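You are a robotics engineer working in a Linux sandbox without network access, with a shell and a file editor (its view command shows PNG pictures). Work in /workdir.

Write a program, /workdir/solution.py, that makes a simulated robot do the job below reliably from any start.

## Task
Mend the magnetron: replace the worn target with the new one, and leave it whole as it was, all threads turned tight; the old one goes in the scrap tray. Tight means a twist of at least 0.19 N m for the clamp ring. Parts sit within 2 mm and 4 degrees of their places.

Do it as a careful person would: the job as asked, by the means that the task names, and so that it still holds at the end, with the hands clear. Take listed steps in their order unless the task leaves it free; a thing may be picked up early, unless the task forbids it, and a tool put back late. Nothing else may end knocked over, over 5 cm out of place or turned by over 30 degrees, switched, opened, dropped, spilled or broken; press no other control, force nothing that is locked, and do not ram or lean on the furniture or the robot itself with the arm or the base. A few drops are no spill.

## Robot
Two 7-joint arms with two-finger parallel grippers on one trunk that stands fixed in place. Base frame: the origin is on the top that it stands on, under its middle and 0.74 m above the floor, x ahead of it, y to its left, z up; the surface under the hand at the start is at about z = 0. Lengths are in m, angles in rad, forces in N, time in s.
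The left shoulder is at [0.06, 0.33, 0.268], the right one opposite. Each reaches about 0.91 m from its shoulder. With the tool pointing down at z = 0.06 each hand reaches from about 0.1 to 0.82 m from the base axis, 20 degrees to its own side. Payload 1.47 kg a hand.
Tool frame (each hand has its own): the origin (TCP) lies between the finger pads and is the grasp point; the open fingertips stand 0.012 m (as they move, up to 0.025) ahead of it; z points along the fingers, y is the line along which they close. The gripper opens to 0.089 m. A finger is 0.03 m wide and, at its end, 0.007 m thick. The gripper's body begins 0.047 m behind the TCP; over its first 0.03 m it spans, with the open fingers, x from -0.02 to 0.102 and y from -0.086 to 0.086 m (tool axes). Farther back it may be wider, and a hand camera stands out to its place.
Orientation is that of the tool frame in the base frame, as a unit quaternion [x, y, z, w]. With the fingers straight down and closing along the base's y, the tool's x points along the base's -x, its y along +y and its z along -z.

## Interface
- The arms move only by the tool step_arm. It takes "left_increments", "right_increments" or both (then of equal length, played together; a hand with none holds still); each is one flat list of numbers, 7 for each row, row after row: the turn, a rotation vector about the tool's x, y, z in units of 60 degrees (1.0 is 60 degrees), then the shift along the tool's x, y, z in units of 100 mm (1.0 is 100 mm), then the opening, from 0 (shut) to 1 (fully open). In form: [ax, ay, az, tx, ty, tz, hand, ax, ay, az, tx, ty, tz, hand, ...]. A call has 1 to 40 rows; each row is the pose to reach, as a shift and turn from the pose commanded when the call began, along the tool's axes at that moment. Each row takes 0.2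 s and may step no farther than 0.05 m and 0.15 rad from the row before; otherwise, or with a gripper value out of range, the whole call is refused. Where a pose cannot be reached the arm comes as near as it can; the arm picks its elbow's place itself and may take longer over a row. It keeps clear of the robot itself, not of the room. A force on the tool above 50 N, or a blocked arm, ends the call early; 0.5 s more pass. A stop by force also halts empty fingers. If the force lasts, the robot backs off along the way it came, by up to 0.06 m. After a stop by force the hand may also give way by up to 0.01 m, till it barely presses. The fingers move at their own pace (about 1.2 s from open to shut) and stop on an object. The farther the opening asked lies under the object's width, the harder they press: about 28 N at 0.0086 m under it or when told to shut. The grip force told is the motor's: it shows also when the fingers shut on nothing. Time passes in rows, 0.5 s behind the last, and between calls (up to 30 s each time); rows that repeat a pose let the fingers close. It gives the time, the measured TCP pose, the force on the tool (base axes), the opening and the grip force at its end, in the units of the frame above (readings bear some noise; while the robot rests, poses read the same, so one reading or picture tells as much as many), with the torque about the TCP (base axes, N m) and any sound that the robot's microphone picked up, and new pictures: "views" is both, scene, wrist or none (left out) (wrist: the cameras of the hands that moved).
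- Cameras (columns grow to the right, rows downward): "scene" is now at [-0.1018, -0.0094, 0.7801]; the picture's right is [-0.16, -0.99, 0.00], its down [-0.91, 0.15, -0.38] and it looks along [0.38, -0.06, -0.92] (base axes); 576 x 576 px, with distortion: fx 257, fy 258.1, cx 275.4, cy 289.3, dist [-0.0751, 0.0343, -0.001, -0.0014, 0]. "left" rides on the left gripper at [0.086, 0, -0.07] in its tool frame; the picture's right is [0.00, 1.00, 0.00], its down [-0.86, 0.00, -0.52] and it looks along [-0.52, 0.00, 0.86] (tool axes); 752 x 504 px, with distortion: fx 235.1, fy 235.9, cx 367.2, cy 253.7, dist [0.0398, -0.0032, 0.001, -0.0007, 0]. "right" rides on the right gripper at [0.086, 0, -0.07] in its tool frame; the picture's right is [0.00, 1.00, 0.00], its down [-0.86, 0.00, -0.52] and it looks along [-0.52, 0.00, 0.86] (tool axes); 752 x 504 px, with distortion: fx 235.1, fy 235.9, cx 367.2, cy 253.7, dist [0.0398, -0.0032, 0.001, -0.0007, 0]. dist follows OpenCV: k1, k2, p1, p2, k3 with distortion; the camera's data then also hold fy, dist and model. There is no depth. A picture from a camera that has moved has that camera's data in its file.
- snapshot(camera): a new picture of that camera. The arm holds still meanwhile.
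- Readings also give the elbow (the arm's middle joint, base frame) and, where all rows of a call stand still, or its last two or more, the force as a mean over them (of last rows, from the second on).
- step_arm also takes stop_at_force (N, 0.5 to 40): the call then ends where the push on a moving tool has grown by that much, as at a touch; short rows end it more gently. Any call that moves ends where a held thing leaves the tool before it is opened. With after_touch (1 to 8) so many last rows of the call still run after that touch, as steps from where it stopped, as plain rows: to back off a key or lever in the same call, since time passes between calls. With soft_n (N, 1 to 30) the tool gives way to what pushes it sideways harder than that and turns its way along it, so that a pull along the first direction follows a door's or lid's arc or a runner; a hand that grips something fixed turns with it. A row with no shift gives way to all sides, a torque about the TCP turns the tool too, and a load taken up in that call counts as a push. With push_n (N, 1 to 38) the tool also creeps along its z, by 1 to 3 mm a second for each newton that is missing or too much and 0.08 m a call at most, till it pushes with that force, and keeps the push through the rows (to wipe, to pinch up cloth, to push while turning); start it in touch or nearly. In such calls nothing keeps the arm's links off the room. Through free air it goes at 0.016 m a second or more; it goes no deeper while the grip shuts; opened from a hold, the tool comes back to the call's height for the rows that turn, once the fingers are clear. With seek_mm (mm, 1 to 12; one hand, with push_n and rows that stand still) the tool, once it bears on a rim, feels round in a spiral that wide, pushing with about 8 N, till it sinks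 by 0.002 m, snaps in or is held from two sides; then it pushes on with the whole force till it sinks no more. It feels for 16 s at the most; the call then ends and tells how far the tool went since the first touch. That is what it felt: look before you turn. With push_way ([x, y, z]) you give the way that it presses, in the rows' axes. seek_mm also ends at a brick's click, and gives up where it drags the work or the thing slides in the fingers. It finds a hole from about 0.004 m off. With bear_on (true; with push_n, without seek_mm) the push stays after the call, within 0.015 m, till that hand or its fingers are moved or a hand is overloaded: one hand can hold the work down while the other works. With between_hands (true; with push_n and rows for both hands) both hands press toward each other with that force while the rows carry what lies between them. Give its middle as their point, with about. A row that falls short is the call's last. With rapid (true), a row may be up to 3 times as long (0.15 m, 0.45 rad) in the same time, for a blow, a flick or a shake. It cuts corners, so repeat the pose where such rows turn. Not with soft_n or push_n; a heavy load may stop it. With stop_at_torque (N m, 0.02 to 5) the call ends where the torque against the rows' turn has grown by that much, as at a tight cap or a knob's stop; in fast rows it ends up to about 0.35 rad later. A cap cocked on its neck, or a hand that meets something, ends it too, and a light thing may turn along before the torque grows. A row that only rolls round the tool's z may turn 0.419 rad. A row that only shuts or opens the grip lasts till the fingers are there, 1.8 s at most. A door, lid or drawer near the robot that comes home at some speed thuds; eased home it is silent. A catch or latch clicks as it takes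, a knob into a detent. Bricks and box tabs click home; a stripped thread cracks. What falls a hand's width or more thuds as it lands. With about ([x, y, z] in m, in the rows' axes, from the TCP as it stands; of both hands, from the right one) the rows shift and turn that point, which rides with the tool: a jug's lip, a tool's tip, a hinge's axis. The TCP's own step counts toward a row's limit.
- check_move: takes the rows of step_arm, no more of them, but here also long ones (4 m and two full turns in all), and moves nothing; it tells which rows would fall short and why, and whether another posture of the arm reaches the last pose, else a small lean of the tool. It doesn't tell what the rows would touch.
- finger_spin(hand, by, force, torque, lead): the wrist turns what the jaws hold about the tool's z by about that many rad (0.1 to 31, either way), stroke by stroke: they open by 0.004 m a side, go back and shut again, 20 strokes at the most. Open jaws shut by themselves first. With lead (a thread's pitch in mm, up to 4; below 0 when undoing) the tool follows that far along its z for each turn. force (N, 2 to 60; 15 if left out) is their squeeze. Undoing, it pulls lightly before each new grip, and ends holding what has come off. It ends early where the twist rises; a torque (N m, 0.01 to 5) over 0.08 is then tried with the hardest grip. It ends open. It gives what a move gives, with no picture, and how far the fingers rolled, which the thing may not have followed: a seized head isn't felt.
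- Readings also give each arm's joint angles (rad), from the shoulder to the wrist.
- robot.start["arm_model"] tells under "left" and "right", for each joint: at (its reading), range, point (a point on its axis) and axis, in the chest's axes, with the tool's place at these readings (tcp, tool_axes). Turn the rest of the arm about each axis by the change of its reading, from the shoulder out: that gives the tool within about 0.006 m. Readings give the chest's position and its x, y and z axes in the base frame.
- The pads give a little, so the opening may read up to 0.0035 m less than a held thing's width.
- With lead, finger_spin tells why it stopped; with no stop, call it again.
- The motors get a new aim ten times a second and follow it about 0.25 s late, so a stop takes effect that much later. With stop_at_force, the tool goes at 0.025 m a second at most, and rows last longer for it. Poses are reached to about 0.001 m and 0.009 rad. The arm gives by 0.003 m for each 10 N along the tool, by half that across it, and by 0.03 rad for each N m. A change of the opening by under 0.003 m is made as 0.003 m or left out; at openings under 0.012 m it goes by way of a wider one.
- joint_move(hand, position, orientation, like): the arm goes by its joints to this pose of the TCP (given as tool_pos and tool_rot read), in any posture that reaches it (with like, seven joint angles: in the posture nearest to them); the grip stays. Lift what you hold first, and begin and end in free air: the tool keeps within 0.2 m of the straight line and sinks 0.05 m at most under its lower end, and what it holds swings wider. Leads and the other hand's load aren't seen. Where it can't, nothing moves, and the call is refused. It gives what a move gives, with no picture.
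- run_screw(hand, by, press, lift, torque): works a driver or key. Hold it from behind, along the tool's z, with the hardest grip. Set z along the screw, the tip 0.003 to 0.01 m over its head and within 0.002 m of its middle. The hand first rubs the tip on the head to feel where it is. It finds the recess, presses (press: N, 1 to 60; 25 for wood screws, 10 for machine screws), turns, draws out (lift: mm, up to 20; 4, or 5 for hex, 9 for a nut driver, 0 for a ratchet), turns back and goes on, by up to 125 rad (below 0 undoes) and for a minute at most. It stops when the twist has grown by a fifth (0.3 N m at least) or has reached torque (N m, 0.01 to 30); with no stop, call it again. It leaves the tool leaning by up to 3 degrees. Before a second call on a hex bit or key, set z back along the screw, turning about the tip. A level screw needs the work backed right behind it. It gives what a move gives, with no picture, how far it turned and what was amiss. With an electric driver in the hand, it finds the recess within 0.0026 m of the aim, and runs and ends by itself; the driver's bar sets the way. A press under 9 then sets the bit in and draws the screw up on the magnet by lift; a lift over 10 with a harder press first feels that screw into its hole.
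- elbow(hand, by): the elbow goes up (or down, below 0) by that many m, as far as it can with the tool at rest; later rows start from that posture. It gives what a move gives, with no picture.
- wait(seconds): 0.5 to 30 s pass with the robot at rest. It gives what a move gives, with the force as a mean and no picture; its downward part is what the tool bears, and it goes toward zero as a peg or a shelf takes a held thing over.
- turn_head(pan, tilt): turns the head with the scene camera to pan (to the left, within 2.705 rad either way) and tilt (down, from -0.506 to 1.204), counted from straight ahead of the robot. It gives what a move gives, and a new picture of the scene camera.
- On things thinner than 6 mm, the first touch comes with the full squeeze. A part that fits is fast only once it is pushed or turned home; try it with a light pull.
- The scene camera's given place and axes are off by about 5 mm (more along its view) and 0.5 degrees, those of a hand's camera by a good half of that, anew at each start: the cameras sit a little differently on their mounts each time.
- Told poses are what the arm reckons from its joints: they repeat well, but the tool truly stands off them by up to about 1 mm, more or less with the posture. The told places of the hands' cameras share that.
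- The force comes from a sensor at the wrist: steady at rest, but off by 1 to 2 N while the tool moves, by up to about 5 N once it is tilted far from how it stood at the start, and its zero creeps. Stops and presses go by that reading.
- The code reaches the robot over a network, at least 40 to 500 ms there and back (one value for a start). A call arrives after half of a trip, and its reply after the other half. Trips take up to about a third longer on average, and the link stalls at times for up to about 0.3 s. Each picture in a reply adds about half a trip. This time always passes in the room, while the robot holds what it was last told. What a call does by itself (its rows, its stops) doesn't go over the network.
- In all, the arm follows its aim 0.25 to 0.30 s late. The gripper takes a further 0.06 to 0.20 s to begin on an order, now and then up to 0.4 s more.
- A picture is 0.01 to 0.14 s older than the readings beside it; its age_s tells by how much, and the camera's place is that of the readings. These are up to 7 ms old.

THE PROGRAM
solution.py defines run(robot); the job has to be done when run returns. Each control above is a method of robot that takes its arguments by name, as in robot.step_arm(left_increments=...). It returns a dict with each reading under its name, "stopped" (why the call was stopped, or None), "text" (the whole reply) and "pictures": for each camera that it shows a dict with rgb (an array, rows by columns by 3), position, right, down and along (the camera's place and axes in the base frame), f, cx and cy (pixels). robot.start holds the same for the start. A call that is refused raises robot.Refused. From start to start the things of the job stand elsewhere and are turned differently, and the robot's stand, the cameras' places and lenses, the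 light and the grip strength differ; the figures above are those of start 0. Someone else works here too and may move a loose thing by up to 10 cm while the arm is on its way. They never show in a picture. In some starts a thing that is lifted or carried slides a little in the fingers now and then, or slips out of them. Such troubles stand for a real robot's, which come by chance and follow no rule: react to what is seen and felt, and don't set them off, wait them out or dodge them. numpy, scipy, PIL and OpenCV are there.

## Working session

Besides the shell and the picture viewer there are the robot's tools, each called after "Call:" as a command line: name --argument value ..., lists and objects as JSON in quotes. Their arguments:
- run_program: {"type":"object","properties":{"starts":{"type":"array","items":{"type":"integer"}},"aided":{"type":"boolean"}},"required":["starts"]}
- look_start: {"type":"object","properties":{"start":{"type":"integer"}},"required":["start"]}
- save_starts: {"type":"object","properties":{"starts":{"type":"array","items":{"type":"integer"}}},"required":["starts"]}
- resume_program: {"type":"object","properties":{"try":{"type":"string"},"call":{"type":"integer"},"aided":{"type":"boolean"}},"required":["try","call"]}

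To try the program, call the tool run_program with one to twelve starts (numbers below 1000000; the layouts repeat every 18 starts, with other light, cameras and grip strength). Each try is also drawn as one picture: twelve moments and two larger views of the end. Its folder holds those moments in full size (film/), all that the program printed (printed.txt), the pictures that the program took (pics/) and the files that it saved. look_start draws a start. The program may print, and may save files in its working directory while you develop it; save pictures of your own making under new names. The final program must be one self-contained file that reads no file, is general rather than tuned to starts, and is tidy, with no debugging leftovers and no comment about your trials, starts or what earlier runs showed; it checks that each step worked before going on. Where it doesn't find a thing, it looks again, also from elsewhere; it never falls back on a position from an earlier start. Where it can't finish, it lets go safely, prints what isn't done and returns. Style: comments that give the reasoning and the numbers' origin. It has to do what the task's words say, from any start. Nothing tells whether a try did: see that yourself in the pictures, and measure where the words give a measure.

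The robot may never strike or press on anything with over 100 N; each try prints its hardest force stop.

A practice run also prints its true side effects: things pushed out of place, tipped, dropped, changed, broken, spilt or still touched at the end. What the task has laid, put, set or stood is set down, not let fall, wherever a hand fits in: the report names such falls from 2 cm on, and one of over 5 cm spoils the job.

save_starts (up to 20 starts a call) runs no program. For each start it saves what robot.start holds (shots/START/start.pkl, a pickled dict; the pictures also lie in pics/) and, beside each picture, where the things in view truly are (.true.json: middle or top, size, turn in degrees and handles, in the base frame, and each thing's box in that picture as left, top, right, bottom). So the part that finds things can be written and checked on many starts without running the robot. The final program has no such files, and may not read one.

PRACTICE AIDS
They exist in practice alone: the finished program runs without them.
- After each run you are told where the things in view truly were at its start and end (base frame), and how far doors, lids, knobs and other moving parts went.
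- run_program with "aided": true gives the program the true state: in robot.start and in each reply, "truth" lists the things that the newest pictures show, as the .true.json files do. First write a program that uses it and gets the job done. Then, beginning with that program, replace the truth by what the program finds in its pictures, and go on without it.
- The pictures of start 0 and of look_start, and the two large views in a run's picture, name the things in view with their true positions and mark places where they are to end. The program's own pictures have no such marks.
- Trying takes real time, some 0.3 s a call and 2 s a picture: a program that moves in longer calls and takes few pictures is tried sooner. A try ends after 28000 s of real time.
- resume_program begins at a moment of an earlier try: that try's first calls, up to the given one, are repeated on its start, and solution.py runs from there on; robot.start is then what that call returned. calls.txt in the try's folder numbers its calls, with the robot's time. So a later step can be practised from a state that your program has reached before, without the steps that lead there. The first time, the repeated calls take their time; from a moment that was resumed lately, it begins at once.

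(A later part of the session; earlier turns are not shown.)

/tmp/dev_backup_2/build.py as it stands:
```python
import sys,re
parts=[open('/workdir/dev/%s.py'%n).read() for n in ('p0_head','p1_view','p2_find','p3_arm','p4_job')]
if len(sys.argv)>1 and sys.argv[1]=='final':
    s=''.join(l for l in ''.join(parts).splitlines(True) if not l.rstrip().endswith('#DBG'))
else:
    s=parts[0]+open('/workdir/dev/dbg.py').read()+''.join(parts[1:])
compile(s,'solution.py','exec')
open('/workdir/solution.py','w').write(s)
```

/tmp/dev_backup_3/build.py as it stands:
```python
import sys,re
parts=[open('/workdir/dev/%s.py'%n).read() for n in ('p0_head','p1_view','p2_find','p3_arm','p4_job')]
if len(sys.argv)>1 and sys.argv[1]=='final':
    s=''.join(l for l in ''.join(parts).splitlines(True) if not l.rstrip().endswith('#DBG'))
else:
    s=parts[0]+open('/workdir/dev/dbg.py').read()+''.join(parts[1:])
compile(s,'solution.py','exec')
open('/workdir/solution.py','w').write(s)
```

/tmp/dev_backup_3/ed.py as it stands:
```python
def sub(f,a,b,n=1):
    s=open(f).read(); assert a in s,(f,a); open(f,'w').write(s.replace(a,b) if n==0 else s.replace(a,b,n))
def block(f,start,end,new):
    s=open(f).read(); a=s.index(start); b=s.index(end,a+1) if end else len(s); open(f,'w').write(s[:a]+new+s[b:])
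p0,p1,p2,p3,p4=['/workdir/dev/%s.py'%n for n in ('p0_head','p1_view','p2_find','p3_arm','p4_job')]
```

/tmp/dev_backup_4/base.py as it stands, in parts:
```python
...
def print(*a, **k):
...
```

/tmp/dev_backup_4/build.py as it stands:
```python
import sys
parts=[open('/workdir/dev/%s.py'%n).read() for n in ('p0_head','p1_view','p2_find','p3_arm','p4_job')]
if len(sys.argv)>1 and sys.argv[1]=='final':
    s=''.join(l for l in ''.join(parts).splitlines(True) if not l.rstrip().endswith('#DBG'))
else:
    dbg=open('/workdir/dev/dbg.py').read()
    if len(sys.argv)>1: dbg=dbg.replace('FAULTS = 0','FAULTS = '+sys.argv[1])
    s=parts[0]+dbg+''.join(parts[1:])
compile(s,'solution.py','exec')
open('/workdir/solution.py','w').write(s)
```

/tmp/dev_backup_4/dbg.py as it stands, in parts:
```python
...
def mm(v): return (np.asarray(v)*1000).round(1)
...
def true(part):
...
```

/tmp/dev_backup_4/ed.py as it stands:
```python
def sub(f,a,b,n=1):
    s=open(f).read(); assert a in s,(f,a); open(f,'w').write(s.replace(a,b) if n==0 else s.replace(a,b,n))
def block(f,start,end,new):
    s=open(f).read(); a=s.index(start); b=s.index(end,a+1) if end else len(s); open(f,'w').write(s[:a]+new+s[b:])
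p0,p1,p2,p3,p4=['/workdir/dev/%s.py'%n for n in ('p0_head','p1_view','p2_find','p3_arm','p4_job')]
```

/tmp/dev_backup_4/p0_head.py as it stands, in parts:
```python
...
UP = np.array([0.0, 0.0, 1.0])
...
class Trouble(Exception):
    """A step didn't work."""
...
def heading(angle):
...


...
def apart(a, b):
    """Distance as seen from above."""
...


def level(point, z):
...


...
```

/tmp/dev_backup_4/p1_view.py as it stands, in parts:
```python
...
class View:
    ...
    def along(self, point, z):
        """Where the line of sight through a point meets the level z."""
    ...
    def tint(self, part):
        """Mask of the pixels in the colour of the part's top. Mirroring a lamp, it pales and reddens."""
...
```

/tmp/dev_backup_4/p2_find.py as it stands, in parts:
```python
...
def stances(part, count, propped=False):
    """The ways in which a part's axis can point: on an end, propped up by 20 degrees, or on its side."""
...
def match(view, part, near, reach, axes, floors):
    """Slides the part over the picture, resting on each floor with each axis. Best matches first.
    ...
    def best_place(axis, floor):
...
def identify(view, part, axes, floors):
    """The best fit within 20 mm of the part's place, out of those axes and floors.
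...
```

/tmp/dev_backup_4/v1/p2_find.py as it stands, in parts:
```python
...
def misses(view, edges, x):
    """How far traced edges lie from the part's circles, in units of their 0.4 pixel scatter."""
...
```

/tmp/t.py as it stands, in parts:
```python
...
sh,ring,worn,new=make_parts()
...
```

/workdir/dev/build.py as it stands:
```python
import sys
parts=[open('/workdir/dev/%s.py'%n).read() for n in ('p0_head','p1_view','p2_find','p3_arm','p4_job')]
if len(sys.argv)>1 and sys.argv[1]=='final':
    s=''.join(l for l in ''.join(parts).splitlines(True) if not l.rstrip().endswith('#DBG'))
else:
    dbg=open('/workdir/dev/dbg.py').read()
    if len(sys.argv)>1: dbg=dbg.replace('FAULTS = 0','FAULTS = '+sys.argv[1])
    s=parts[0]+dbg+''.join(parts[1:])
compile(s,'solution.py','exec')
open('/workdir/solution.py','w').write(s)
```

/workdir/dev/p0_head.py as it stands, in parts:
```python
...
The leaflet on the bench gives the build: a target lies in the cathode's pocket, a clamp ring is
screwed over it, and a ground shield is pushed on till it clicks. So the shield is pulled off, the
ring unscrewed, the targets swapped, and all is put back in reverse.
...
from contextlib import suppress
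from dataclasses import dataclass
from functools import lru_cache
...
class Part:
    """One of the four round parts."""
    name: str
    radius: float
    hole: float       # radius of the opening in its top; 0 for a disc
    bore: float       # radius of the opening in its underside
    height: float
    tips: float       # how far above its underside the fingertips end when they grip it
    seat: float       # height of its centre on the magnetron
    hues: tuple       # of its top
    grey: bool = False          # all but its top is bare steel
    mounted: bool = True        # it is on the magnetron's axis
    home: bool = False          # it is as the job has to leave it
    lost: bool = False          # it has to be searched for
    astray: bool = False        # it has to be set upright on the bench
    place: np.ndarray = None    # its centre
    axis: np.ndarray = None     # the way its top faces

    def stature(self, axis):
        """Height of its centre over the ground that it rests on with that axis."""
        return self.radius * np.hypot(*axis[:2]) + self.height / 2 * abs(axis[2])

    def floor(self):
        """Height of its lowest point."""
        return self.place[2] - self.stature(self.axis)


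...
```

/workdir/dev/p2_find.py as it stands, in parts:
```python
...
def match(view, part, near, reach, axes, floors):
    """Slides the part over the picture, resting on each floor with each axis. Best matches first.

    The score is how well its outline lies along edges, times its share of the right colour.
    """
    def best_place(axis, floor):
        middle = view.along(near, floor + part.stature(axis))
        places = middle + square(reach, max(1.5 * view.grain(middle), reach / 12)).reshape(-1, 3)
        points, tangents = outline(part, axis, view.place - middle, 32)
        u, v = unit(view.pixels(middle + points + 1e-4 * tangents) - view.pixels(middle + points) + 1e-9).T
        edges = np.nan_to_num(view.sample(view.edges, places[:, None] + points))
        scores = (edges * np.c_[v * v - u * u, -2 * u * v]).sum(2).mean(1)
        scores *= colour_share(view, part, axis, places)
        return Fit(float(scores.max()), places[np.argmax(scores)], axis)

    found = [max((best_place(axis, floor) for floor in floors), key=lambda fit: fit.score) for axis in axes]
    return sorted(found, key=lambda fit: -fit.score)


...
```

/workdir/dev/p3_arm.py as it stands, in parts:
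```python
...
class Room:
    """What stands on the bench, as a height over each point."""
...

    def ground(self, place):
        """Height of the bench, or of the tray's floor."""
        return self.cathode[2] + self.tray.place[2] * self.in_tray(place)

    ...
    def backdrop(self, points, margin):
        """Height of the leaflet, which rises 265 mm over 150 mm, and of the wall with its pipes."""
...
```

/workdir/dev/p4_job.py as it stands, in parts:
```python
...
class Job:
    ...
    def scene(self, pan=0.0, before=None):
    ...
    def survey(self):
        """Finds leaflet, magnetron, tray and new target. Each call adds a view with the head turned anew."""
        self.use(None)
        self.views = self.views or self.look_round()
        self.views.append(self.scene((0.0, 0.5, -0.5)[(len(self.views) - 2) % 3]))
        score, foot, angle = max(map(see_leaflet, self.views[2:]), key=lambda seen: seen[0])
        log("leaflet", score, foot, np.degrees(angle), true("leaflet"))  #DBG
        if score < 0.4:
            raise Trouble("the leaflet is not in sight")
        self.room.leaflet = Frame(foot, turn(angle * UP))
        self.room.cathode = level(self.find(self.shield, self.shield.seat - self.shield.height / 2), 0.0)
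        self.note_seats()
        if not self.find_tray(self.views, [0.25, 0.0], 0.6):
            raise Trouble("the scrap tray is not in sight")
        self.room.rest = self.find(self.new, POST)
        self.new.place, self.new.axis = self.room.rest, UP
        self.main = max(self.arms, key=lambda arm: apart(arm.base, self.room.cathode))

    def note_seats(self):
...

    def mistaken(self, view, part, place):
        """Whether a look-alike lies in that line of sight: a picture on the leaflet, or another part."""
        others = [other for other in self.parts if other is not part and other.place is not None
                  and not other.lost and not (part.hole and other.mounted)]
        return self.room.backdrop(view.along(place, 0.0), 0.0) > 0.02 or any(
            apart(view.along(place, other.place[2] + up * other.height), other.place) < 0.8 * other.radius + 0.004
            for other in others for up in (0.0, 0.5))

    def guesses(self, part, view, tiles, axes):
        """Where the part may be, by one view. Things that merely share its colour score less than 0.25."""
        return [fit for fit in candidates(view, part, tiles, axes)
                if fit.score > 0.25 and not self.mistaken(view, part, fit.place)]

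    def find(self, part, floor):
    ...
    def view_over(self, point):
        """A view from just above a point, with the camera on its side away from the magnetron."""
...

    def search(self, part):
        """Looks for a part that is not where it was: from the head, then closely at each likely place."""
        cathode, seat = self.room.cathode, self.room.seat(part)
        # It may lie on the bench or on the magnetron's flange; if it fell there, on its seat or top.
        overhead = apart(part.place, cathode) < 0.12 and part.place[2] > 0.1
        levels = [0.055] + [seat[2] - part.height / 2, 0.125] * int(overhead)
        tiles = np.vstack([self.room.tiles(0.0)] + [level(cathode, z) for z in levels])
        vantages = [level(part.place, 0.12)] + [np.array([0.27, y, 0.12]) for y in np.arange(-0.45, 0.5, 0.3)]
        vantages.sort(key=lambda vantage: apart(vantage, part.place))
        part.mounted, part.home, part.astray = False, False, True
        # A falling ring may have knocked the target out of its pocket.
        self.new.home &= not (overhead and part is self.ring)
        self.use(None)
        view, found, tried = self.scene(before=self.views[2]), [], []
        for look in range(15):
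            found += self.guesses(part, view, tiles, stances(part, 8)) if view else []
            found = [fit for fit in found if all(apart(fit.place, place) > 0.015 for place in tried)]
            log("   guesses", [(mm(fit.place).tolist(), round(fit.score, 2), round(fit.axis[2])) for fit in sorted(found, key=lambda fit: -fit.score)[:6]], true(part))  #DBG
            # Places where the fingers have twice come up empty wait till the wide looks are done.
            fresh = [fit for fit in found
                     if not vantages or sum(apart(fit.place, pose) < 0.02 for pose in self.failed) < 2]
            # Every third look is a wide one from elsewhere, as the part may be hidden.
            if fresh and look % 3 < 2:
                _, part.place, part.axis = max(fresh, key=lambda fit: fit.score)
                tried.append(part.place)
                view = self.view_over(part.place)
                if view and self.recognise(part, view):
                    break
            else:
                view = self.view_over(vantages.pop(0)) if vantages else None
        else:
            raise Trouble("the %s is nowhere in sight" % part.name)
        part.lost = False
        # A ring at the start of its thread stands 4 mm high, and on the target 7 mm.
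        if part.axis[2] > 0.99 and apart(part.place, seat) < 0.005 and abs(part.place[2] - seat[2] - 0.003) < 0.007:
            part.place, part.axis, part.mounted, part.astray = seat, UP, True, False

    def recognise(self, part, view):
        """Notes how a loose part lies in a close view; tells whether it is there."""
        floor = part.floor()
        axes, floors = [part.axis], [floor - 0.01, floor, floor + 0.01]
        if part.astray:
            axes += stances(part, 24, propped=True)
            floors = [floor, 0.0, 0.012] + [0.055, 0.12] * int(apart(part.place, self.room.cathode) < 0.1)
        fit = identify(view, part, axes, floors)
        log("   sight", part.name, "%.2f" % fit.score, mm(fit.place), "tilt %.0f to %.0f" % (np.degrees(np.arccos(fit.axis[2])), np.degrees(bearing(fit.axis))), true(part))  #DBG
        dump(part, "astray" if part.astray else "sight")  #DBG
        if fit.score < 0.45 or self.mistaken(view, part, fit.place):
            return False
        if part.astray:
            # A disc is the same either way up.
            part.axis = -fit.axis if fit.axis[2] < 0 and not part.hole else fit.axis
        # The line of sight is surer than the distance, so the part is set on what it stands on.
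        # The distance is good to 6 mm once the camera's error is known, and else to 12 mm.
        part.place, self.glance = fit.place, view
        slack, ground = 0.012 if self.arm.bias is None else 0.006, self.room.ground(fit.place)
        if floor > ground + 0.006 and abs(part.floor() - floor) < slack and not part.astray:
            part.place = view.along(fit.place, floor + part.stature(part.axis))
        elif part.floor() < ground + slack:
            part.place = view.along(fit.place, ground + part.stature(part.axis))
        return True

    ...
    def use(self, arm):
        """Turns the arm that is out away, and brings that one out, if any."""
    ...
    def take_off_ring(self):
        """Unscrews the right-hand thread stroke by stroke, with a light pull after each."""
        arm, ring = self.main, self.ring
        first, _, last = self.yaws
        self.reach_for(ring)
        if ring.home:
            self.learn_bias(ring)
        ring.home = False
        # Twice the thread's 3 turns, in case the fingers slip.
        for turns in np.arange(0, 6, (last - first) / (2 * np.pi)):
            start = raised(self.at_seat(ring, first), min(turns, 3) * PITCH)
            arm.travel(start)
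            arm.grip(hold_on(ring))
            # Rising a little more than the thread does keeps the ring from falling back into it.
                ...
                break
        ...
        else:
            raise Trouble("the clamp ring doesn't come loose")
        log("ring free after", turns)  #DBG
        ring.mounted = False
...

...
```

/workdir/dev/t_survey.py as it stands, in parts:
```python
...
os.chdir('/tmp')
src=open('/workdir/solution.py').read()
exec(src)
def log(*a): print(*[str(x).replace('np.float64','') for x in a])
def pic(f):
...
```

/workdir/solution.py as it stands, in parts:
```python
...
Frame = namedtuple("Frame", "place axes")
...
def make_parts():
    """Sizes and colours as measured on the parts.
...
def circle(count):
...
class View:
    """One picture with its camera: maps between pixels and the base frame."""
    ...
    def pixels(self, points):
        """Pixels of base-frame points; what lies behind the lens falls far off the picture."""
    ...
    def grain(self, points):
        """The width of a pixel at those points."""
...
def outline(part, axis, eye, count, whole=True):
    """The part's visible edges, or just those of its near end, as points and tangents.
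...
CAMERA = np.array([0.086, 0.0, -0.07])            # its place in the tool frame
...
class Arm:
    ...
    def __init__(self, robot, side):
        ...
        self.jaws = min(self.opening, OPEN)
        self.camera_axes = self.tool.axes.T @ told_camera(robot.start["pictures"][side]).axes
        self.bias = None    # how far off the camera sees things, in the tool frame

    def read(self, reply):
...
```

```bash
cd /workdir && cat > dev/t_lib.py <<'EOF'
import sys, glob, json, time, re, os, pickle, numpy as np, cv2
os.chdir('/tmp')
exec(open('/workdir/solution.py').read())
os.chdir('/workdir')
def log(*a): print(*[str(x).replace('np.float64','') for x in a])
def dump(*a): pass
def pic(f):
    d=json.load(open(f[:-4]+'.json')); d['rgb']=cv2.imread(f)[...,::-1].copy(); return d
PARTS={p.name:p for p in make_parts()}
def load(f):
    d=pickle.load(open(f,'rb')); p,A=d['tool']
    v=View(d['picture'],Frame(p+A@(CAMERA-(d['bias'] if d.get('bias') is not None else 0)),A@d['camera_axes']))
    return d,v,d['truth'],PARTS[d['part']]
def tile(rgb,v,c,text,part=None,fit=None,half=0.05,size=200):
    u=v.pixels(np.array(c)); h=max(int(half/v.grain(np.array(c))),8); s=size/(2*h)
    img=cv2.copyMakeBorder(np.asarray(rgb),900,900,900,900,cv2.BORDER_CONSTANT)
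    x,y=int(u[0]),int(u[1])
    im=cv2.resize(img[y+900-h:y+900+h,x+900-h:x+900+h],(size,size),interpolation=cv2.INTER_CUBIC)
    if fit:
      for q in v.pixels(fit.place+outline(part,fit.axis,v.place-fit.place,48)[0]):
        cv2.circle(im,tuple(((q+0.5-[x-h,y-h])*s).astype(int).tolist()),1,(0,255,255),-1)
    cv2.putText(im,text,(2,12),0,0.4,(255,255,0),1)
    return im
def sheet(tiles,name,n=8):
    while len(tiles)%n: tiles.append(tiles[0]*0)
    cv2.imwrite(name,np.vstack([np.hstack(tiles[i:i+n]) for i in range(0,len(tiles),n)])[...,::-1])
EOF
cat > /tmp/x.py <<'EOF'
exec(open('/workdir/dev/t_lib.py').read())
tiles=[]
for f in sorted(glob.glob('runs/022_start22/dump*.pkl')):
    d,v,t,part=load(f)
    if part.name=='new target': tiles.append(tile(d['picture']['rgb'],v,t['centre'],'%s tilt %s'%(f[-7:-4],t['tilt']),half=0.03,size=300))
sheet(tiles,'/tmp/a.png',5)
EOF
python3 /tmp/x.py; ls start0 shots | head -30
```

```text
shots:
0
1
10
11
12
13
14
15
16
17
2
3
4
5
6
7
8
9

start0:
pics
```

View /tmp/a.png

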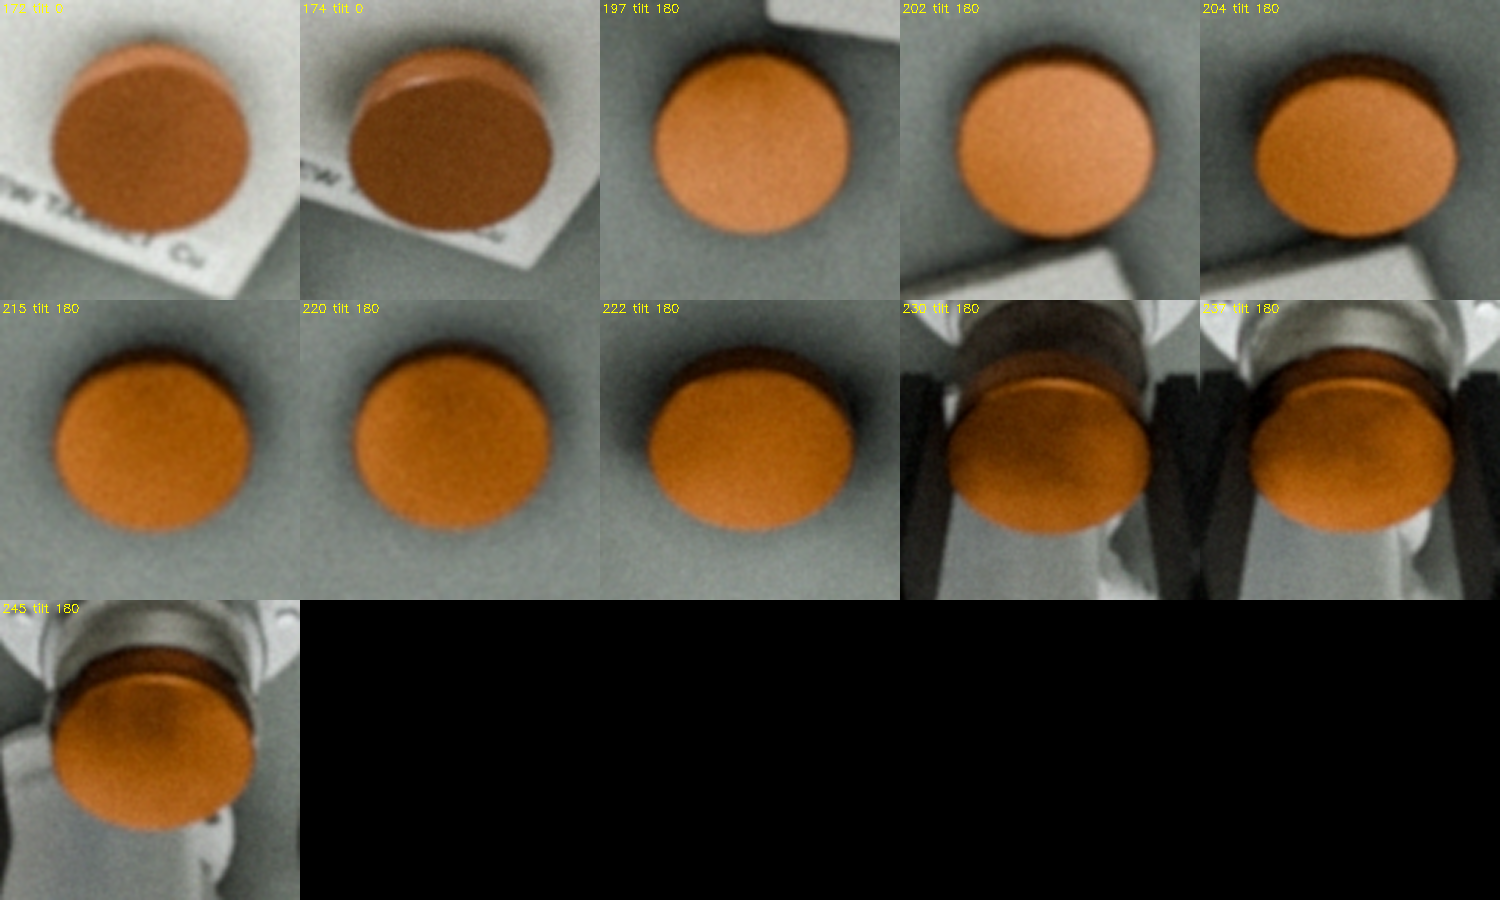

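```bash
cd /workdir && cat > /tmp/x.py <<'EOF'
import cv2, numpy as np
d='runs/022_start30/pics/'
a=[cv2.imread(d+f) for f in ('014_scene.png','090_scene.png','114_scene.png')]
a=[cv2.resize(x[200:420,240:460],(550,550),interpolation=cv2.INTER_CUBIC) for x in a]
b=[cv2.imread(d+f) for f in ('100_left.png','121_left.png')]
b=np.hstack(b); b=cv2.copyMakeBorder(b,0,0,0,1650-b.shape[1],0)
cv2.imwrite('/tmp/a.png',np.vstack([np.hstack(a),b]))
EOF
python3 /tmp/x.py
```

```text
(no output)
```

View /tmp/a.png

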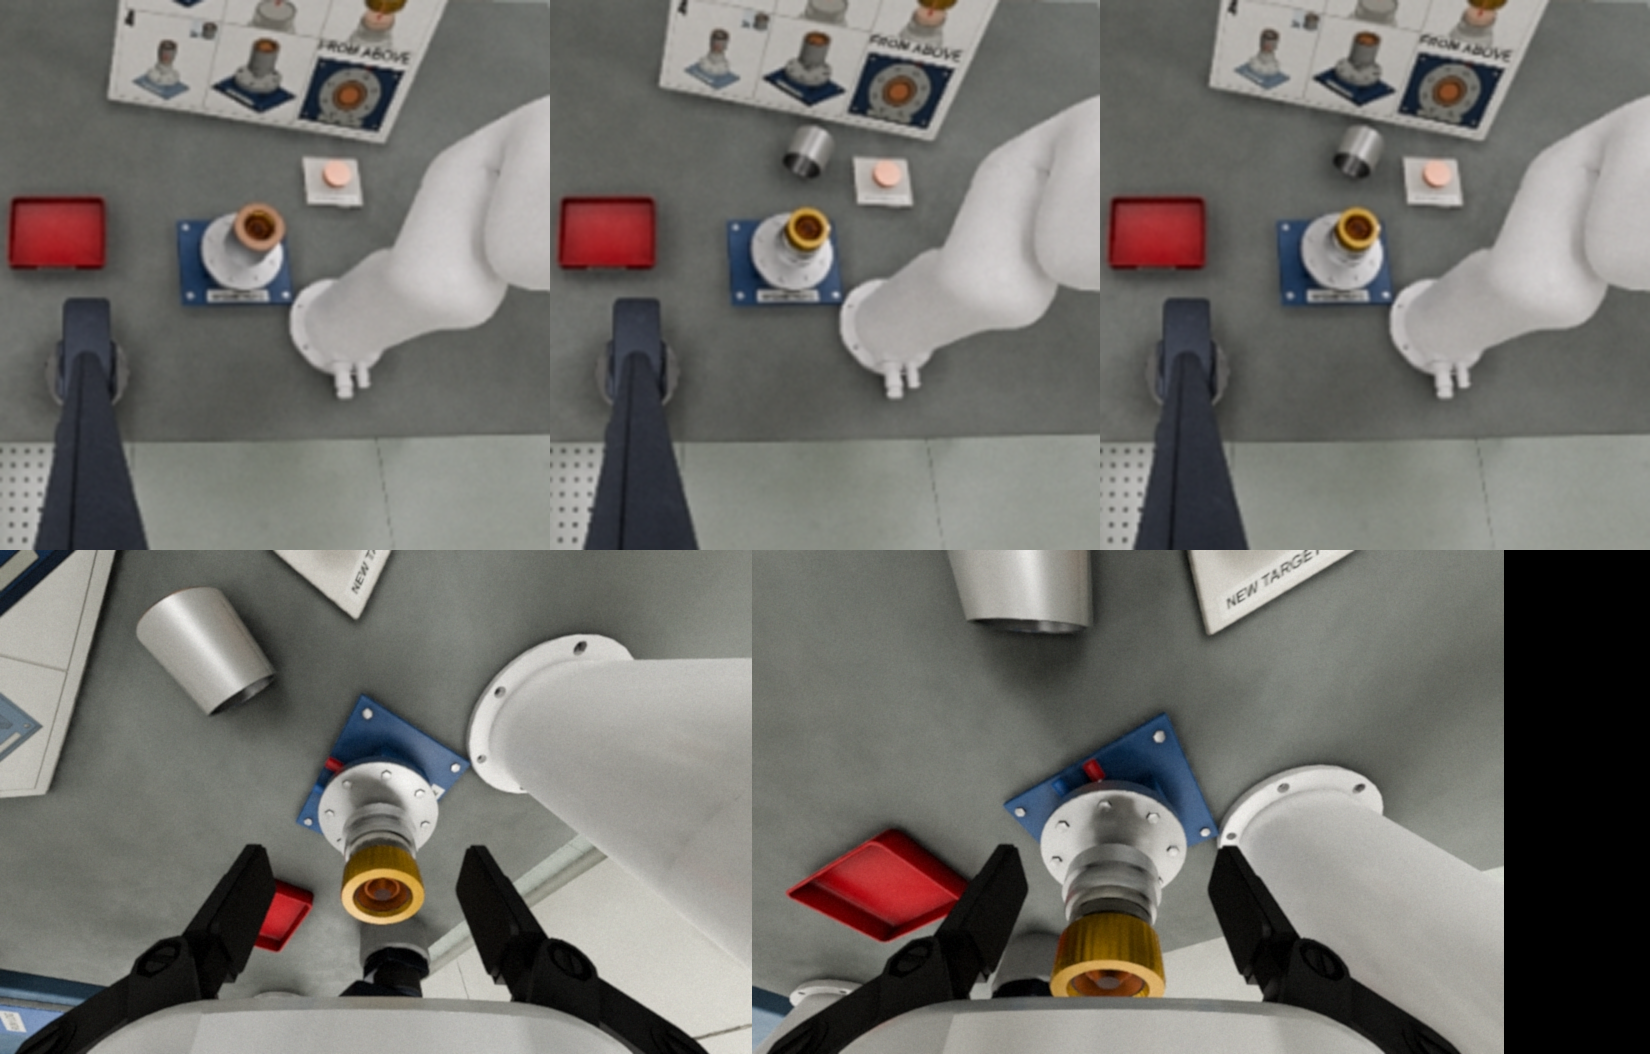

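```bash
cd /workdir && python3 - <<'EOF'
exec(open('dev/ed.py').read())
sub(p0,'from dataclasses import dataclass','from dataclasses import dataclass, field')
sub(p0,'''    axis: np.ndarray = None     # the way its top faces
''','''    axis: np.ndarray = None     # the way its top faces
    misses: list = field(default_factory=list)   # places from which it has gone missing
''')
sub(p2,'''    found = [max((best_place(axis, floor) for floor in floors), key=lambda fit: fit.score) for axis in axes]
''','''    floors = np.unique(np.minimum(floors, view.place[2] - 0.04 - 2 * part.radius))
    found = [max((best_place(axis, floor) for floor in floors), key=lambda fit: fit.score) for axis in axes]
''')
block(p4,'    def mistaken(','    def guesses','''    def mistaken(self, view, part, place):
        """Whether a look-alike lies in that line of sight: the leaflet, the magnetron or another part."""
        room = self.room
        if room.backdrop(view.along(place, 0.0), 0.0) > 0.02:
            return True
        spots = [(other.place + up * other.height * UP, 0.8 * other.radius + 0.004) for other in self.parts
                 for up in (0.0, 0.5) if other is not part and other.place is not None and not other.lost
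                 and not (part.hole and other.mounted)]
        if room.cathode is not None and not room.crowns(place):
            spots += [(level(room.cathode, z), 0.024) for z in np.arange(0.05, 0.135, 0.01)]
        return any(apart(view.along(place, spot[2]), spot) < radius for spot, radius in spots)

''')
sub(p3,'''    def ground(self, place):''','''    def crowns(self, place):
        """Whether a part with that centre is on top of the magnetron."""
        return apart(place, self.cathode) < 0.03 and place[2] > 0.095

    def ground(self, place):''')
block(p4,'    def search(self, part):','    def recognise','''    def search(self, part):
        """Looks for a part that is not where it was: from the head, then closely at each likely place."""
        room, seat = self.room, self.room.seat(part)
        tiles = room.tiles(0.0)
        if apart(part.place, seat) < 0.12 and part.place[2] > 0.1:
            # It may have fallen on the magnetron, and a ring may have knocked the target out of it.
            tiles = np.vstack([tiles, seat - part.height / 2 * UP, level(seat, 0.125)])
            self.new.home &= part is not self.ring
        vantages = [level(part.place, 0.12)] + [np.array([0.27, y, 0.12]) for y in (-0.45, -0.15, 0.15, 0.45)]
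        vantages.sort(key=lambda vantage: apart(vantage, part.place))
        part.mounted, part.home, part.astray = False, False, True
        part.misses.append(part.place)
        self.use(None)
        view, found, tried = self.scene(before=self.views[2]), [], []
        for look in range(15):
            found += self.guesses(part, view, tiles, stances(part, 8)) if view else []
            found = [fit for fit in found if all(apart(fit.place, place) > 0.015 for place in tried)]
            log("   guesses", [(mm(fit.place).tolist(), round(fit.score, 2), round(fit.axis[2])) for fit in sorted(found, key=lambda fit: -fit.score)[:6]], true(part))  #DBG
            # A place that has been wrong twice waits till the wide looks are done.
            fresh = [fit for fit in found
                     if not vantages or np.sum(apart(fit.place, part.misses) < 0.02) < 2]
            # Every third look is a wide one from elsewhere, as the part may be hidden.
            if fresh and look % 3 < 2:
                # The bare cathode looks much like any of the parts, so it counts for half.
                _, part.place, part.axis = max(fresh, key=lambda fit: fit.score / (1 + room.crowns(fit.place)))
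                tried.append(part.place)
                view = self.view_over(part.place)
                if view and self.recognise(part, view):
                    break
            else:
                view = self.view_over(vantages.pop(0)) if vantages else None
        else:
            raise Trouble("the %s is nowhere in sight" % part.name)
        part.lost = False
        # A ring at the start of its thread stands 4 mm high, and on the target 7 mm.
        if part.axis[2] > 0.99 and apart(part.place, seat) < 0.005 and -0.004 < part.place[2] - seat[2] < 0.01:
            part.place, part.axis, part.mounted, part.astray = seat, UP, True, False

''')
EOF
python3 dev/build.py
cat > /tmp/x.py <<'EOF'
exec(open('/workdir/dev/t_lib.py').read())
d='runs/022_start30/pics/'
job=Job.__new__(Job); job.shield,job.ring,job.worn,job.new=job.parts=make_parts(); job.room=Room(job.parts); job.duds=[]; job.arm=None
views=[View(pic(d+f)) for f in ('004_left.png','010_right.png','014_scene.png')]
job.views=views[:2]; job.scene=lambda *a,**k: views[2]
class A: base=np.zeros(3)
job.arms=[A,A]; job.survey()
job.room.cathode=np.array([0.15,-0.2,0]); job.note_seats()
part=job.shield; part.lost=True; seat=job.room.seat(part)
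tiles=np.vstack([job.room.tiles(0.0), seat - part.height / 2 * UP, level(seat, 0.125)])
for f,b in (('090_scene.png',views[2]),('100_left.png',None),('121_left.png',None)):
    v=View(pic(d+f),before=b); t0=time.time()
    g=sorted(job.guesses(part,v,tiles,stances(part,8)),key=lambda f:-f.score)
    print(f,[(mm(x.place).tolist(),round(x.score,2),x.axis.round(1).tolist()) for x in g[:12]],time.time()-t0)
    if b: cv2.imwrite('/tmp/a.png',cv2.resize(np.hstack([v.changed[200:420,240:460],v.tint(part)[200:420,240:460]])*255,None,fx=3,fy=3))
    print('true',match(v,part,np.array([0.305,-0.244,0.029]),0.02,stances(part,8),[0.0])[:2])
    part.place,part.axis=seat,UP
    print('seat',identify(v,part,stances(part,24,True),[0.075,0.085,0.095,0,0.012,0.055,0.12]))
EOF
python3 /tmp/x.py
```

```text
leaflet 0.9699901342391968 [ 0.3714 -0.24    0.    ] -10.0 None
found shield [([148.3, -200.0], 0.62), ([155.5, -206.1], 0.79), ([148.2, -200.1], 0.73)] None
tray 0.9964607357978821 [0.19 0.04 0.  ] 0.0 None
found new target [([273.7, -353.7], 0.74), ([276.2, -359.4], 0.86), ([268.6, -354.3], 0.64)] None
090_scene.png [([145.3, -195.3, 110.0], 0.6, [0.0, 0.0, 1.0]), ([251.2, -342.4, 25.0], 0.52, [-0.0, -0.0, -1.0]), ([251.4, -342.9, 25.0], 0.52, [-0.0, -0.0, -1.0]), ([303.0, -240.0, 25.0], 0.52, [-0.0, -0.0, -1.0]), ([132.2, -186.6, 150.0], 0.49, [0.0, 0.0, 1.0]), ([302.1, -240.0, 25.0], 0.49, [-0.0, -0.0, -1.0]), ([257.2, -342.8, 25.0], 0.49, [-0.0, -0.0, -1.0]), ([261.7, -218.3, 25.0], 0.32, [-0.0, -0.0, -1.0]), ([263.6, -216.4, 25.0], 0.31, [-0.0, -0.0, -1.0]), ([278.0, -380.3, 29.0], 0.3, [0.7, -0.7, 0.0]), ([317.8, -261.4, 29.0], 0.29, [-0.7, -0.7, 0.0])] 0.8725862503051758
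true [Fit(score=0.5101825677565056, place=array([ 0.3016, -0.2397,  0.025 ]), axis=array([-0., -0., -1.])), Fit(score=0.36675211570020455, place=array([ 0.2994, -0.2328,  0.029 ]), axis=array([ 0.7071, -0.7071,  0.    ]))]
seat Fit(score=0.3321788368166448, place=array([ 0.1827, -0.2269,  0.0087]), axis=array([ 0.0336, -0.0488,  0.9982]))
100_left.png [([-78.9, -116.2, 29.0], 0.41, [-0.7, -0.7, 0.0]), ([134.1, -183.6, 114.0], 0.4, [-0.7, 0.7, 0.0]), ([221.2, -53.5, 29.0], np.float32(0.3), [1.0, 0.0, 0.0]), ([217.5, 15.9, 29.0], 0.3, [-1.0, 0.0, 0.0]), ([153.7, 18.2, 29.0], 0.29, [-0.7, 0.7, 0.0]), ([216.0, 5.0, 29.0], 0.29, [-1.0, 0.0, 0.0]), ([159.1, -207.8, 150.8], 0.28, [0.0, 1.0, 0.0]), ([147.6, 14.2, 29.0], 0.28, [-0.7, 0.7, 0.0]), ([-36.9, -147.5, 29.0], 0.26, [-0.7, -0.7, 0.0])] 2.0144968032836914
true [Fit(score=0.30191194713065145, place=array([ 0.3117, -0.2457,  0.029 ]), axis=array([0.7071, 0.7071, 0.    ])), Fit(score=0.28540416015244724, place=array([ 0.3019, -0.2545,  0.025 ]), axis=array([-0., -0., -1.]))]
seat Fit(score=0.42908061125400593, place=array([ 0.1406, -0.1909,  0.088 ]), axis=array([-0.1163,  0.2784,  0.9534]))
121_left.png [([128.8, -198.2, 108.1], 0.27, [-1.0, 0.0, 0.0])] 2.572949171066284
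true [Fit(score=0.1309994418407961, place=array([ 0.285 , -0.2323,  0.029 ]), axis=array([0.7071, 0.7071, 0.    ])), Fit(score=0.12722301647441148, place=array([ 0.285, -0.229,  0.029]), axis=array([ 0.7071, -0.7071,  0.    ]))]
seat Fit(score=0.4117837525884508, place=array([ 0.136 , -0.1907,  0.0992]), axis=array([0.0122, 0.0152, 0.9998]))[ WARN:0@3.143] global loadsave.cpp:1063 imwrite_ Unsupported depth image for selected encoder is fallbacked to CV_8U.
```

```bash
cd /workdir && ls runs/018_start*/drop_*.pkl | wc -l; cat > /tmp/x.py <<'EOF'
exec(open('/workdir/dev/t_lib.py').read())
names={'shield': 'ground shield', 'ring': 'clamp ring'}
tiles=[]; rng=np.random.default_rng(0)
for f in sorted(glob.glob('runs/018_start*/drop_*.pkl')):
    d=pickle.load(open(f,'rb'))
    if d['part']!='shield' or 'tool' not in d: continue
    p,A=d['tool']
    v=View(d['picture'],Frame(p+A@(CAMERA-(d['bias'] if d.get('bias') is not None else 0)),A@d['camera_axes']))
    t=d['truth'].get('ground shield')
    if not t: continue
    c=np.array(t['centre']); u=v.pixels(c); part=PARTS['shield']
    if not (0<u[0]<752 and 0<u[1]<504): continue
    part.place,part.axis=c+[0.005,-0.005,0],UP; t0=time.time()
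    fit=identify(v,part,stances(part,24,True),[0,0.012]+[0.085]*int(c[2]>0.08))
    dt=time.time()-t0
    false=[]
    for k in range(3):
        q=c+0.08*heading(rng.uniform(0,7)); part.place=q
        false.append(round(identify(v,part,stances(part,12,False),[0]).score,2))
    print(f[9:],t['tilt'],'%.2f'%fit.score,int(np.degrees(np.arccos(fit.axis[2]))),mm(fit.place-c),'%.1fs'%dt,false)
    tiles.append(tile(d['picture']['rgb'],v,c,'%s %.2f'%(f[14:-4].replace('drop_',''),fit.score),part,fit,half=0.06))
sheet(tiles,'/tmp/a.png')
EOF
python3 /tmp/x.py
```

```text
101
start11/drop_shield_0_0.pkl 177 0.54 163 [ 10.7 -10.7  20. ] 0.4s [0.48, 0.23, 0.49]
start11/drop_shield_0_1.pkl 177 0.65 179 [ 4.  -4.2 -1.1] 0.5s [0.15, 0.16, 0.22]
start11/drop_shield_0_2.pkl 177 0.74 179 [ 3.9 -2.4 -1.2] 0.6s [0.18, 0.22, 0.24]
start12/drop_shield_0_0.pkl 90 0.66 161 [32.5 -2.3 18.8] 0.3s [0.75, 0.75, 0.8]
start12/drop_shield_0_1.pkl 90 0.75 90 [-0.3  1.1 -5. ] 0.5s [0.41, 0.3, 0.26]
start12/drop_shield_0_2.pkl 90 0.62 90 [-1.4 -0.3 -4.6] 0.6s [0.27, 0.43, 0.27]
start13/drop_shield_0_0.pkl 90 0.82 88 [ 0.5 -6.5 -4.8] 0.4s [0.32, 0.26, 0.39]
start13/drop_shield_0_1.pkl 90 0.76 85 [-1.2 -0.5 -2.9] 0.5s [0.29, 0.17, 0.16]
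start13/drop_shield_0_2.pkl 90 0.89 89 [ 0.4 -1.4 -3.5] 0.5s [0.23, 0.14, 0.18]
start3/drop_shield_0_0.pkl 10 0.90 9 [-1.4  4.9 -8.5] 0.3s [0.49, 0.53, 0.54]
start3/drop_shield_0_1.pkl 10 0.78 10 [ 0.4  0.3 -0.8] 0.5s [0.29, 0.31, 0.27]
start3/drop_shield_0_2.pkl 10 0.73 12 [-1.  -2.2 -3.7] 0.5s [0.24, 0.31, 0.46]
start5/drop_shield_0_0.pkl 180 0.74 179 [1.1 1.9 1. ] 0.4s [0.26, 0.46, 0.44]
start5/drop_shield_0_1.pkl 180 0.59 177 [ 1.5  1.7 -0.5] 0.5s [0.41, 0.23, 0.31]
start5/drop_shield_0_2.pkl 180 0.75 179 [-0.2  2.3 -0.6] 0.5s [0.18, 0.05, 0.21]
start6/drop_shield_0_0.pkl 90 0.90 90 [ 1.5  2.  -2.3] 0.4s [0.49, 0.26, 0.25]
start6/drop_shield_0_1.pkl 90 0.75 88 [ 0.3  0.4 -1.8] 0.5s [0.22, 0.2, 0.15]
start6/drop_shield_0_2.pkl 90 0.69 88 [-1.6 -1.1 -4.7] 0.5s [0.21, 0.24, 0.31]
start7/drop_shield_0_0.pkl 180 0.74 179 [ 2.3 -0.2 -5.2] 0.3s [0.45, 0.48, 0.23]
start7/drop_shield_0_1.pkl 180 0.60 179 [ 2.1 -1.2  0.8] 0.5s [0.11, 0.26, 0.36]
start7/drop_shield_0_2.pkl 180 0.70 179 [2.4 1.3 0.2] 0.5s [0.28, 0.17, 0.22]
start9/drop_shield_0_0.pkl 0 0.67 178 [-33.2  45.2 -57.6] 0.3s [0.49, 0.5, 0.51]
start9/drop_shield_0_1.pkl 0 0.24 178 [  8.4  -5.3 -16.2] 0.8s [0.49, 0.34, 0.44]
start9/drop_shield_0_2.pkl 0 0.37 89 [-38.7 -87.3 -85.1] 0.7s [0.36, 0.34, 0.26]
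```

View /tmp/a.png

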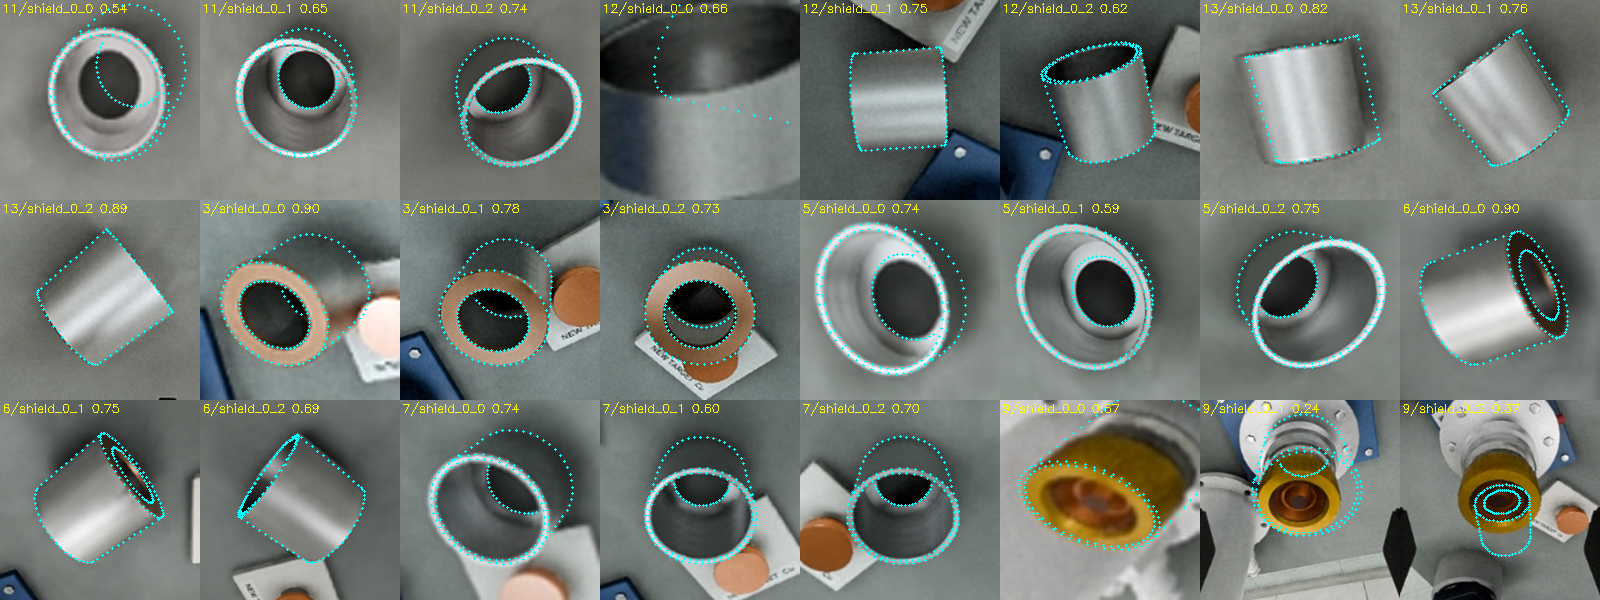

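```bash
cd /workdir && cat > /tmp/x.py <<'EOF'
exec(open('/workdir/dev/t_lib.py').read())
names={'shield': 'ground shield', 'ring': 'clamp ring'}
tiles=[]; rng=np.random.default_rng(0)
for f in sorted(glob.glob('runs/018_start*/drop_*_[12].pkl')):
    d=pickle.load(open(f,'rb'))
    if d['part']=='shield' or 'tool' not in d: continue
    p,A=d['tool']
    v=View(d['picture'],Frame(p+A@(CAMERA-(d['bias'] if d.get('bias') is not None else 0)),A@d['camera_axes']))
    n=names.get(d['part'],d['part']); t=d['truth'].get(n)
    if not t: continue
    c=np.array(t['centre']); u=v.pixels(c); part=PARTS[n]
    if not (0<u[0]<752 and 0<u[1]<504): continue
    part.place,part.axis=c+[0.005,-0.005,0],UP; t0=time.time()
    fit=identify(v,part,stances(part,24,True),[0,0.012]+[0.118]*int(c[2]>0.08))
    false=[]
    for q,fl in [(c+0.06*heading(rng.uniform(0,7)),[0])]+[(np.array(d['truth'][k]['centre']),[0,0.012,0.055,0.12]) for k in ('ground shield','scrap tray','clamp ring') if k in d['truth'] and k!=n]+[(np.array([0.15,0.2 if '12' not in f else -0.2,0.123]),[0.108,0.118,0.128,0,0.055])]:
        part.place=q; u=v.pixels(q)
        false.append(round(identify(v,part,stances(part,12,True),fl).score,2) if (0<u[0]<752 and 0<u[1]<504) else None)
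    print(f[9:],t['tilt'],'%.2f'%fit.score,int(np.degrees(np.arccos(fit.axis[2]))),mm(fit.place-c),false)
    tiles.append(tile(d['picture']['rgb'],v,c,'%s %.2f'%(f[14:-4].replace('drop_',''),fit.score),part,fit,half=0.05,size=160))
sheet(tiles,'/tmp/a.png',10)
EOF
python3 /tmp/x.py
```

```text
start11/drop_new_0_1.pkl 0 0.00 7 [-19.2 -22.5  -7.8] [0.0, None, None, None, None]
start11/drop_new_0_2.pkl 0 0.00 9 [-18.7 -34.9 -19.7] [0.01, 0.0, None, None, None]
start11/drop_ring_0_1.pkl 0 0.02 90 [ 40.8 -15.9  22.6] [0.0, None, 0.0, 0.0]
start11/drop_ring_0_2.pkl 0 0.06 89 [31.8 -2.9 23.9] [0.13, 0.0, None, 0.01]
start11/drop_worn_0_1.pkl 0 0.16 6 [ 9.9 -3.5 -2.1] [0.0, None, 0.58, 0.12, 0.16]
start11/drop_worn_0_2.pkl 0 0.11 93 [29.5 -7.6 16.7] [0.06, 0.0, None, 0.01, 0.05]
start12/drop_new_0_2.pkl 20 0.87 16 [-2.1 -0.6 -6.9] [0.01, 0.17, None, None, 0.66]
start12/drop_ring_0_1.pkl 180 0.70 177 [ 1.  -1.5 -1.8] [0.09, None, 0.0, None]
start12/drop_ring_0_2.pkl 180 0.63 171 [ 1.3 -1.3 -3.4] [0.08, 0.06, 0.03, None]
start12/drop_worn_0_1.pkl 0 0.95 2 [-0.6 -1.1 -2.5] [0.0, None, 0.52, 0.61, 0.82]
start12/drop_worn_0_2.pkl 0 0.93 2 [-0.2 -0.1 -2.6] [0.05, 0.19, 0.5, None, 0.76]
start12/drop_worn_1_1.pkl 0 0.95 1 [ 0.  -1.  -2.2] [0.0, 0.01, 0.43, 0.58, 0.74]
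start12/drop_worn_1_2.pkl 0 0.92 2 [ 0.3  0.7 -1.9] [0.02, 0.18, 0.53, 0.42, 0.74]
start12/drop_worn_2_1.pkl 180 0.94 1 [ 0.2 -0.9 -3.6] [0.0, None, 0.44, 0.34, None]
start12/drop_worn_2_2.pkl 180 0.97 10 [ 0.6 -0.1 -3.4] [0.45, 0.22, 0.43, 0.47, None]
start13/drop_ring_0_1.pkl 0 0.95 0 [-0.4 -0.6 -5. ] [0.04, 0.0, 0.06, 0.07]
start13/drop_ring_0_2.pkl 0 0.94 0 [-0.4 -0.8 -5.3] [0.02, 0.07, None, 0.05]
start13/drop_worn_0_1.pkl 180 0.98 1 [-0.2 -0.2 -4.3] [0.37, 0.05, 0.72, 0.51, None]
start13/drop_worn_0_2.pkl 180 1.00 3 [ 0.1  0.4 -3.8] [0.02, 0.05, None, 0.41, None]
start3/drop_ring_0_1.pkl 24 0.29 4 [ 3.1 -0.3 -4.2] [0.04, 0.14, 0.0, 0.83]
start3/drop_ring_0_2.pkl 24 0.29 3 [-0.4 -0.4 -2.2] [0.0, 0.23, None, 0.29]
start5/drop_new_0_1.pkl 0 0.92 1 [2.6 0.1 0.9] [0.58, None, 0.59, 0.52, 0.03]
start5/drop_new_0_2.pkl 0 0.89 2 [-0.1  1.2 -2.3] [0.12, 0.0, None, 0.45, 0.0]
start5/drop_ring_0_1.pkl 0 0.94 1 [-0.2  0.2 -4.6] [0.02, None, 0.02, 0.03]
start5/drop_ring_0_2.pkl 0 0.96 1 [-1.7 -1.1 -6.1] [0.05, 0.0, None, 0.02]
start5/drop_ring_1_1.pkl 0 0.92 1 [ 0.4  1.2 -5.1] [0.06, None, 0.01, 0.0]
start5/drop_ring_1_2.pkl 0 0.95 0 [-0.6 -0.1 -5.8] [0.25, 0.0, None, 0.03]
start5/drop_ring_2_1.pkl 168 0.50 178 [1.9 1.1 1. ] [0.07, None, 0.0, 0.0]
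start5/drop_ring_2_2.pkl 168 0.42 174 [-1.9 -1.1 -5.2] [0.05, 0.0, None, None]
start5/drop_worn_0_1.pkl 0 0.94 0 [ 1.7 -0.1 -0.4] [0.0, None, 0.5, 0.46, 0.28]
start5/drop_worn_0_2.pkl 0 0.96 8 [0.5 3.  0.5] [0.0, 0.0, None, 0.53, 0.0]
start6/drop_new_0_1.pkl 0 0.95 1 [ 1.7 -0.9 -1.7] [0.12, 0.16, None, 0.36, 0.02]
start6/drop_new_0_2.pkl 0 0.93 2 [ 0.6  0.9 -2.9] [1.0, 0.14, None, 0.27, None]
start6/drop_ring_0_1.pkl 0 0.53 0 [ 1.  -0.6 -3.7] [0.05, 0.09, 0.06, 0.0]
start6/drop_ring_0_2.pkl 0 0.85 1 [ 1.   0.2 -2.9] [0.01, 0.1, None, None]
start6/drop_ring_1_1.pkl 90 0.83 90 [ 1.2 -0.  -4.4] [0.06, 0.06, 0.01, 0.0]
start6/drop_ring_1_2.pkl 90 0.91 90 [ 1.4  2.6 -1.4] [0.01, 0.08, None, 0.01]
start6/drop_worn_0_1.pkl 180 0.99 20 [ -2.3   1.5 -11.5] [0.19, 0.12, 0.57, 0.36, 0.01]
start6/drop_worn_0_2.pkl 180 0.89 1 [ 0.1  0.4 -5.7] [0.22, 0.11, None, 0.5, 0.43]
start7/drop_new_0_1.pkl 0 0.87 2 [ 3.7 -1.4  1.9] [0.02, 0.35, 0.53, 0.51, 0.02]
start7/drop_new_0_2.pkl 0 0.90 1 [ 2.6  1.8 -1.9] [0.01, 0.19, None, 0.74, 0.03]
start7/drop_ring_0_1.pkl 162 0.65 5 [ -2.6   0.8 -20.2] [0.08, 0.02, 0.0, 0.02]
start7/drop_ring_0_2.pkl 162 0.69 159 [ 2.8  1.1 -1. ] [0.02, 0.02, None, 0.01]
start7/drop_worn_0_1.pkl 18 0.85 22 [ 1.7 -0.2 -6.1] [0.1, 0.26, 0.59, 0.47, 0.02]
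start7/drop_worn_0_2.pkl 18 0.91 13 [ 1.3  2.5 -1.9] [0.0, 0.36, None, 0.4, 0.02]
start9/drop_new_0_1.pkl 0 0.14 15 [-14.9  -9.5 -13.6] [0.27, 0.03, 0.69, 0.03, 0.06]
start9/drop_new_0_2.pkl 0 0.06 23 [-17.4  -9.1 -18.1] [0.87, None, None, None, None]
start9/drop_ring_0_1.pkl 0 0.00 19 [-105.6   -0.4 -124.8] [0.0, 0.0, 0.0, 0.0]
start9/drop_ring_0_2.pkl 0 0.00 162 [-16.7 -64.6 -96.6] [0.0, 0.0, None, 0.0]
start9/drop_worn_0_1.pkl 0 0.45 1 [ 7.2 -1.5  0.4] [0.0, 0.4, 0.61, 0.37, 0.44]
start9/drop_worn_0_2.pkl 0 0.43 94 [  0.1 -93.8 -86.1] [0.89, 0.15, None, 0.17, 0.14]
```

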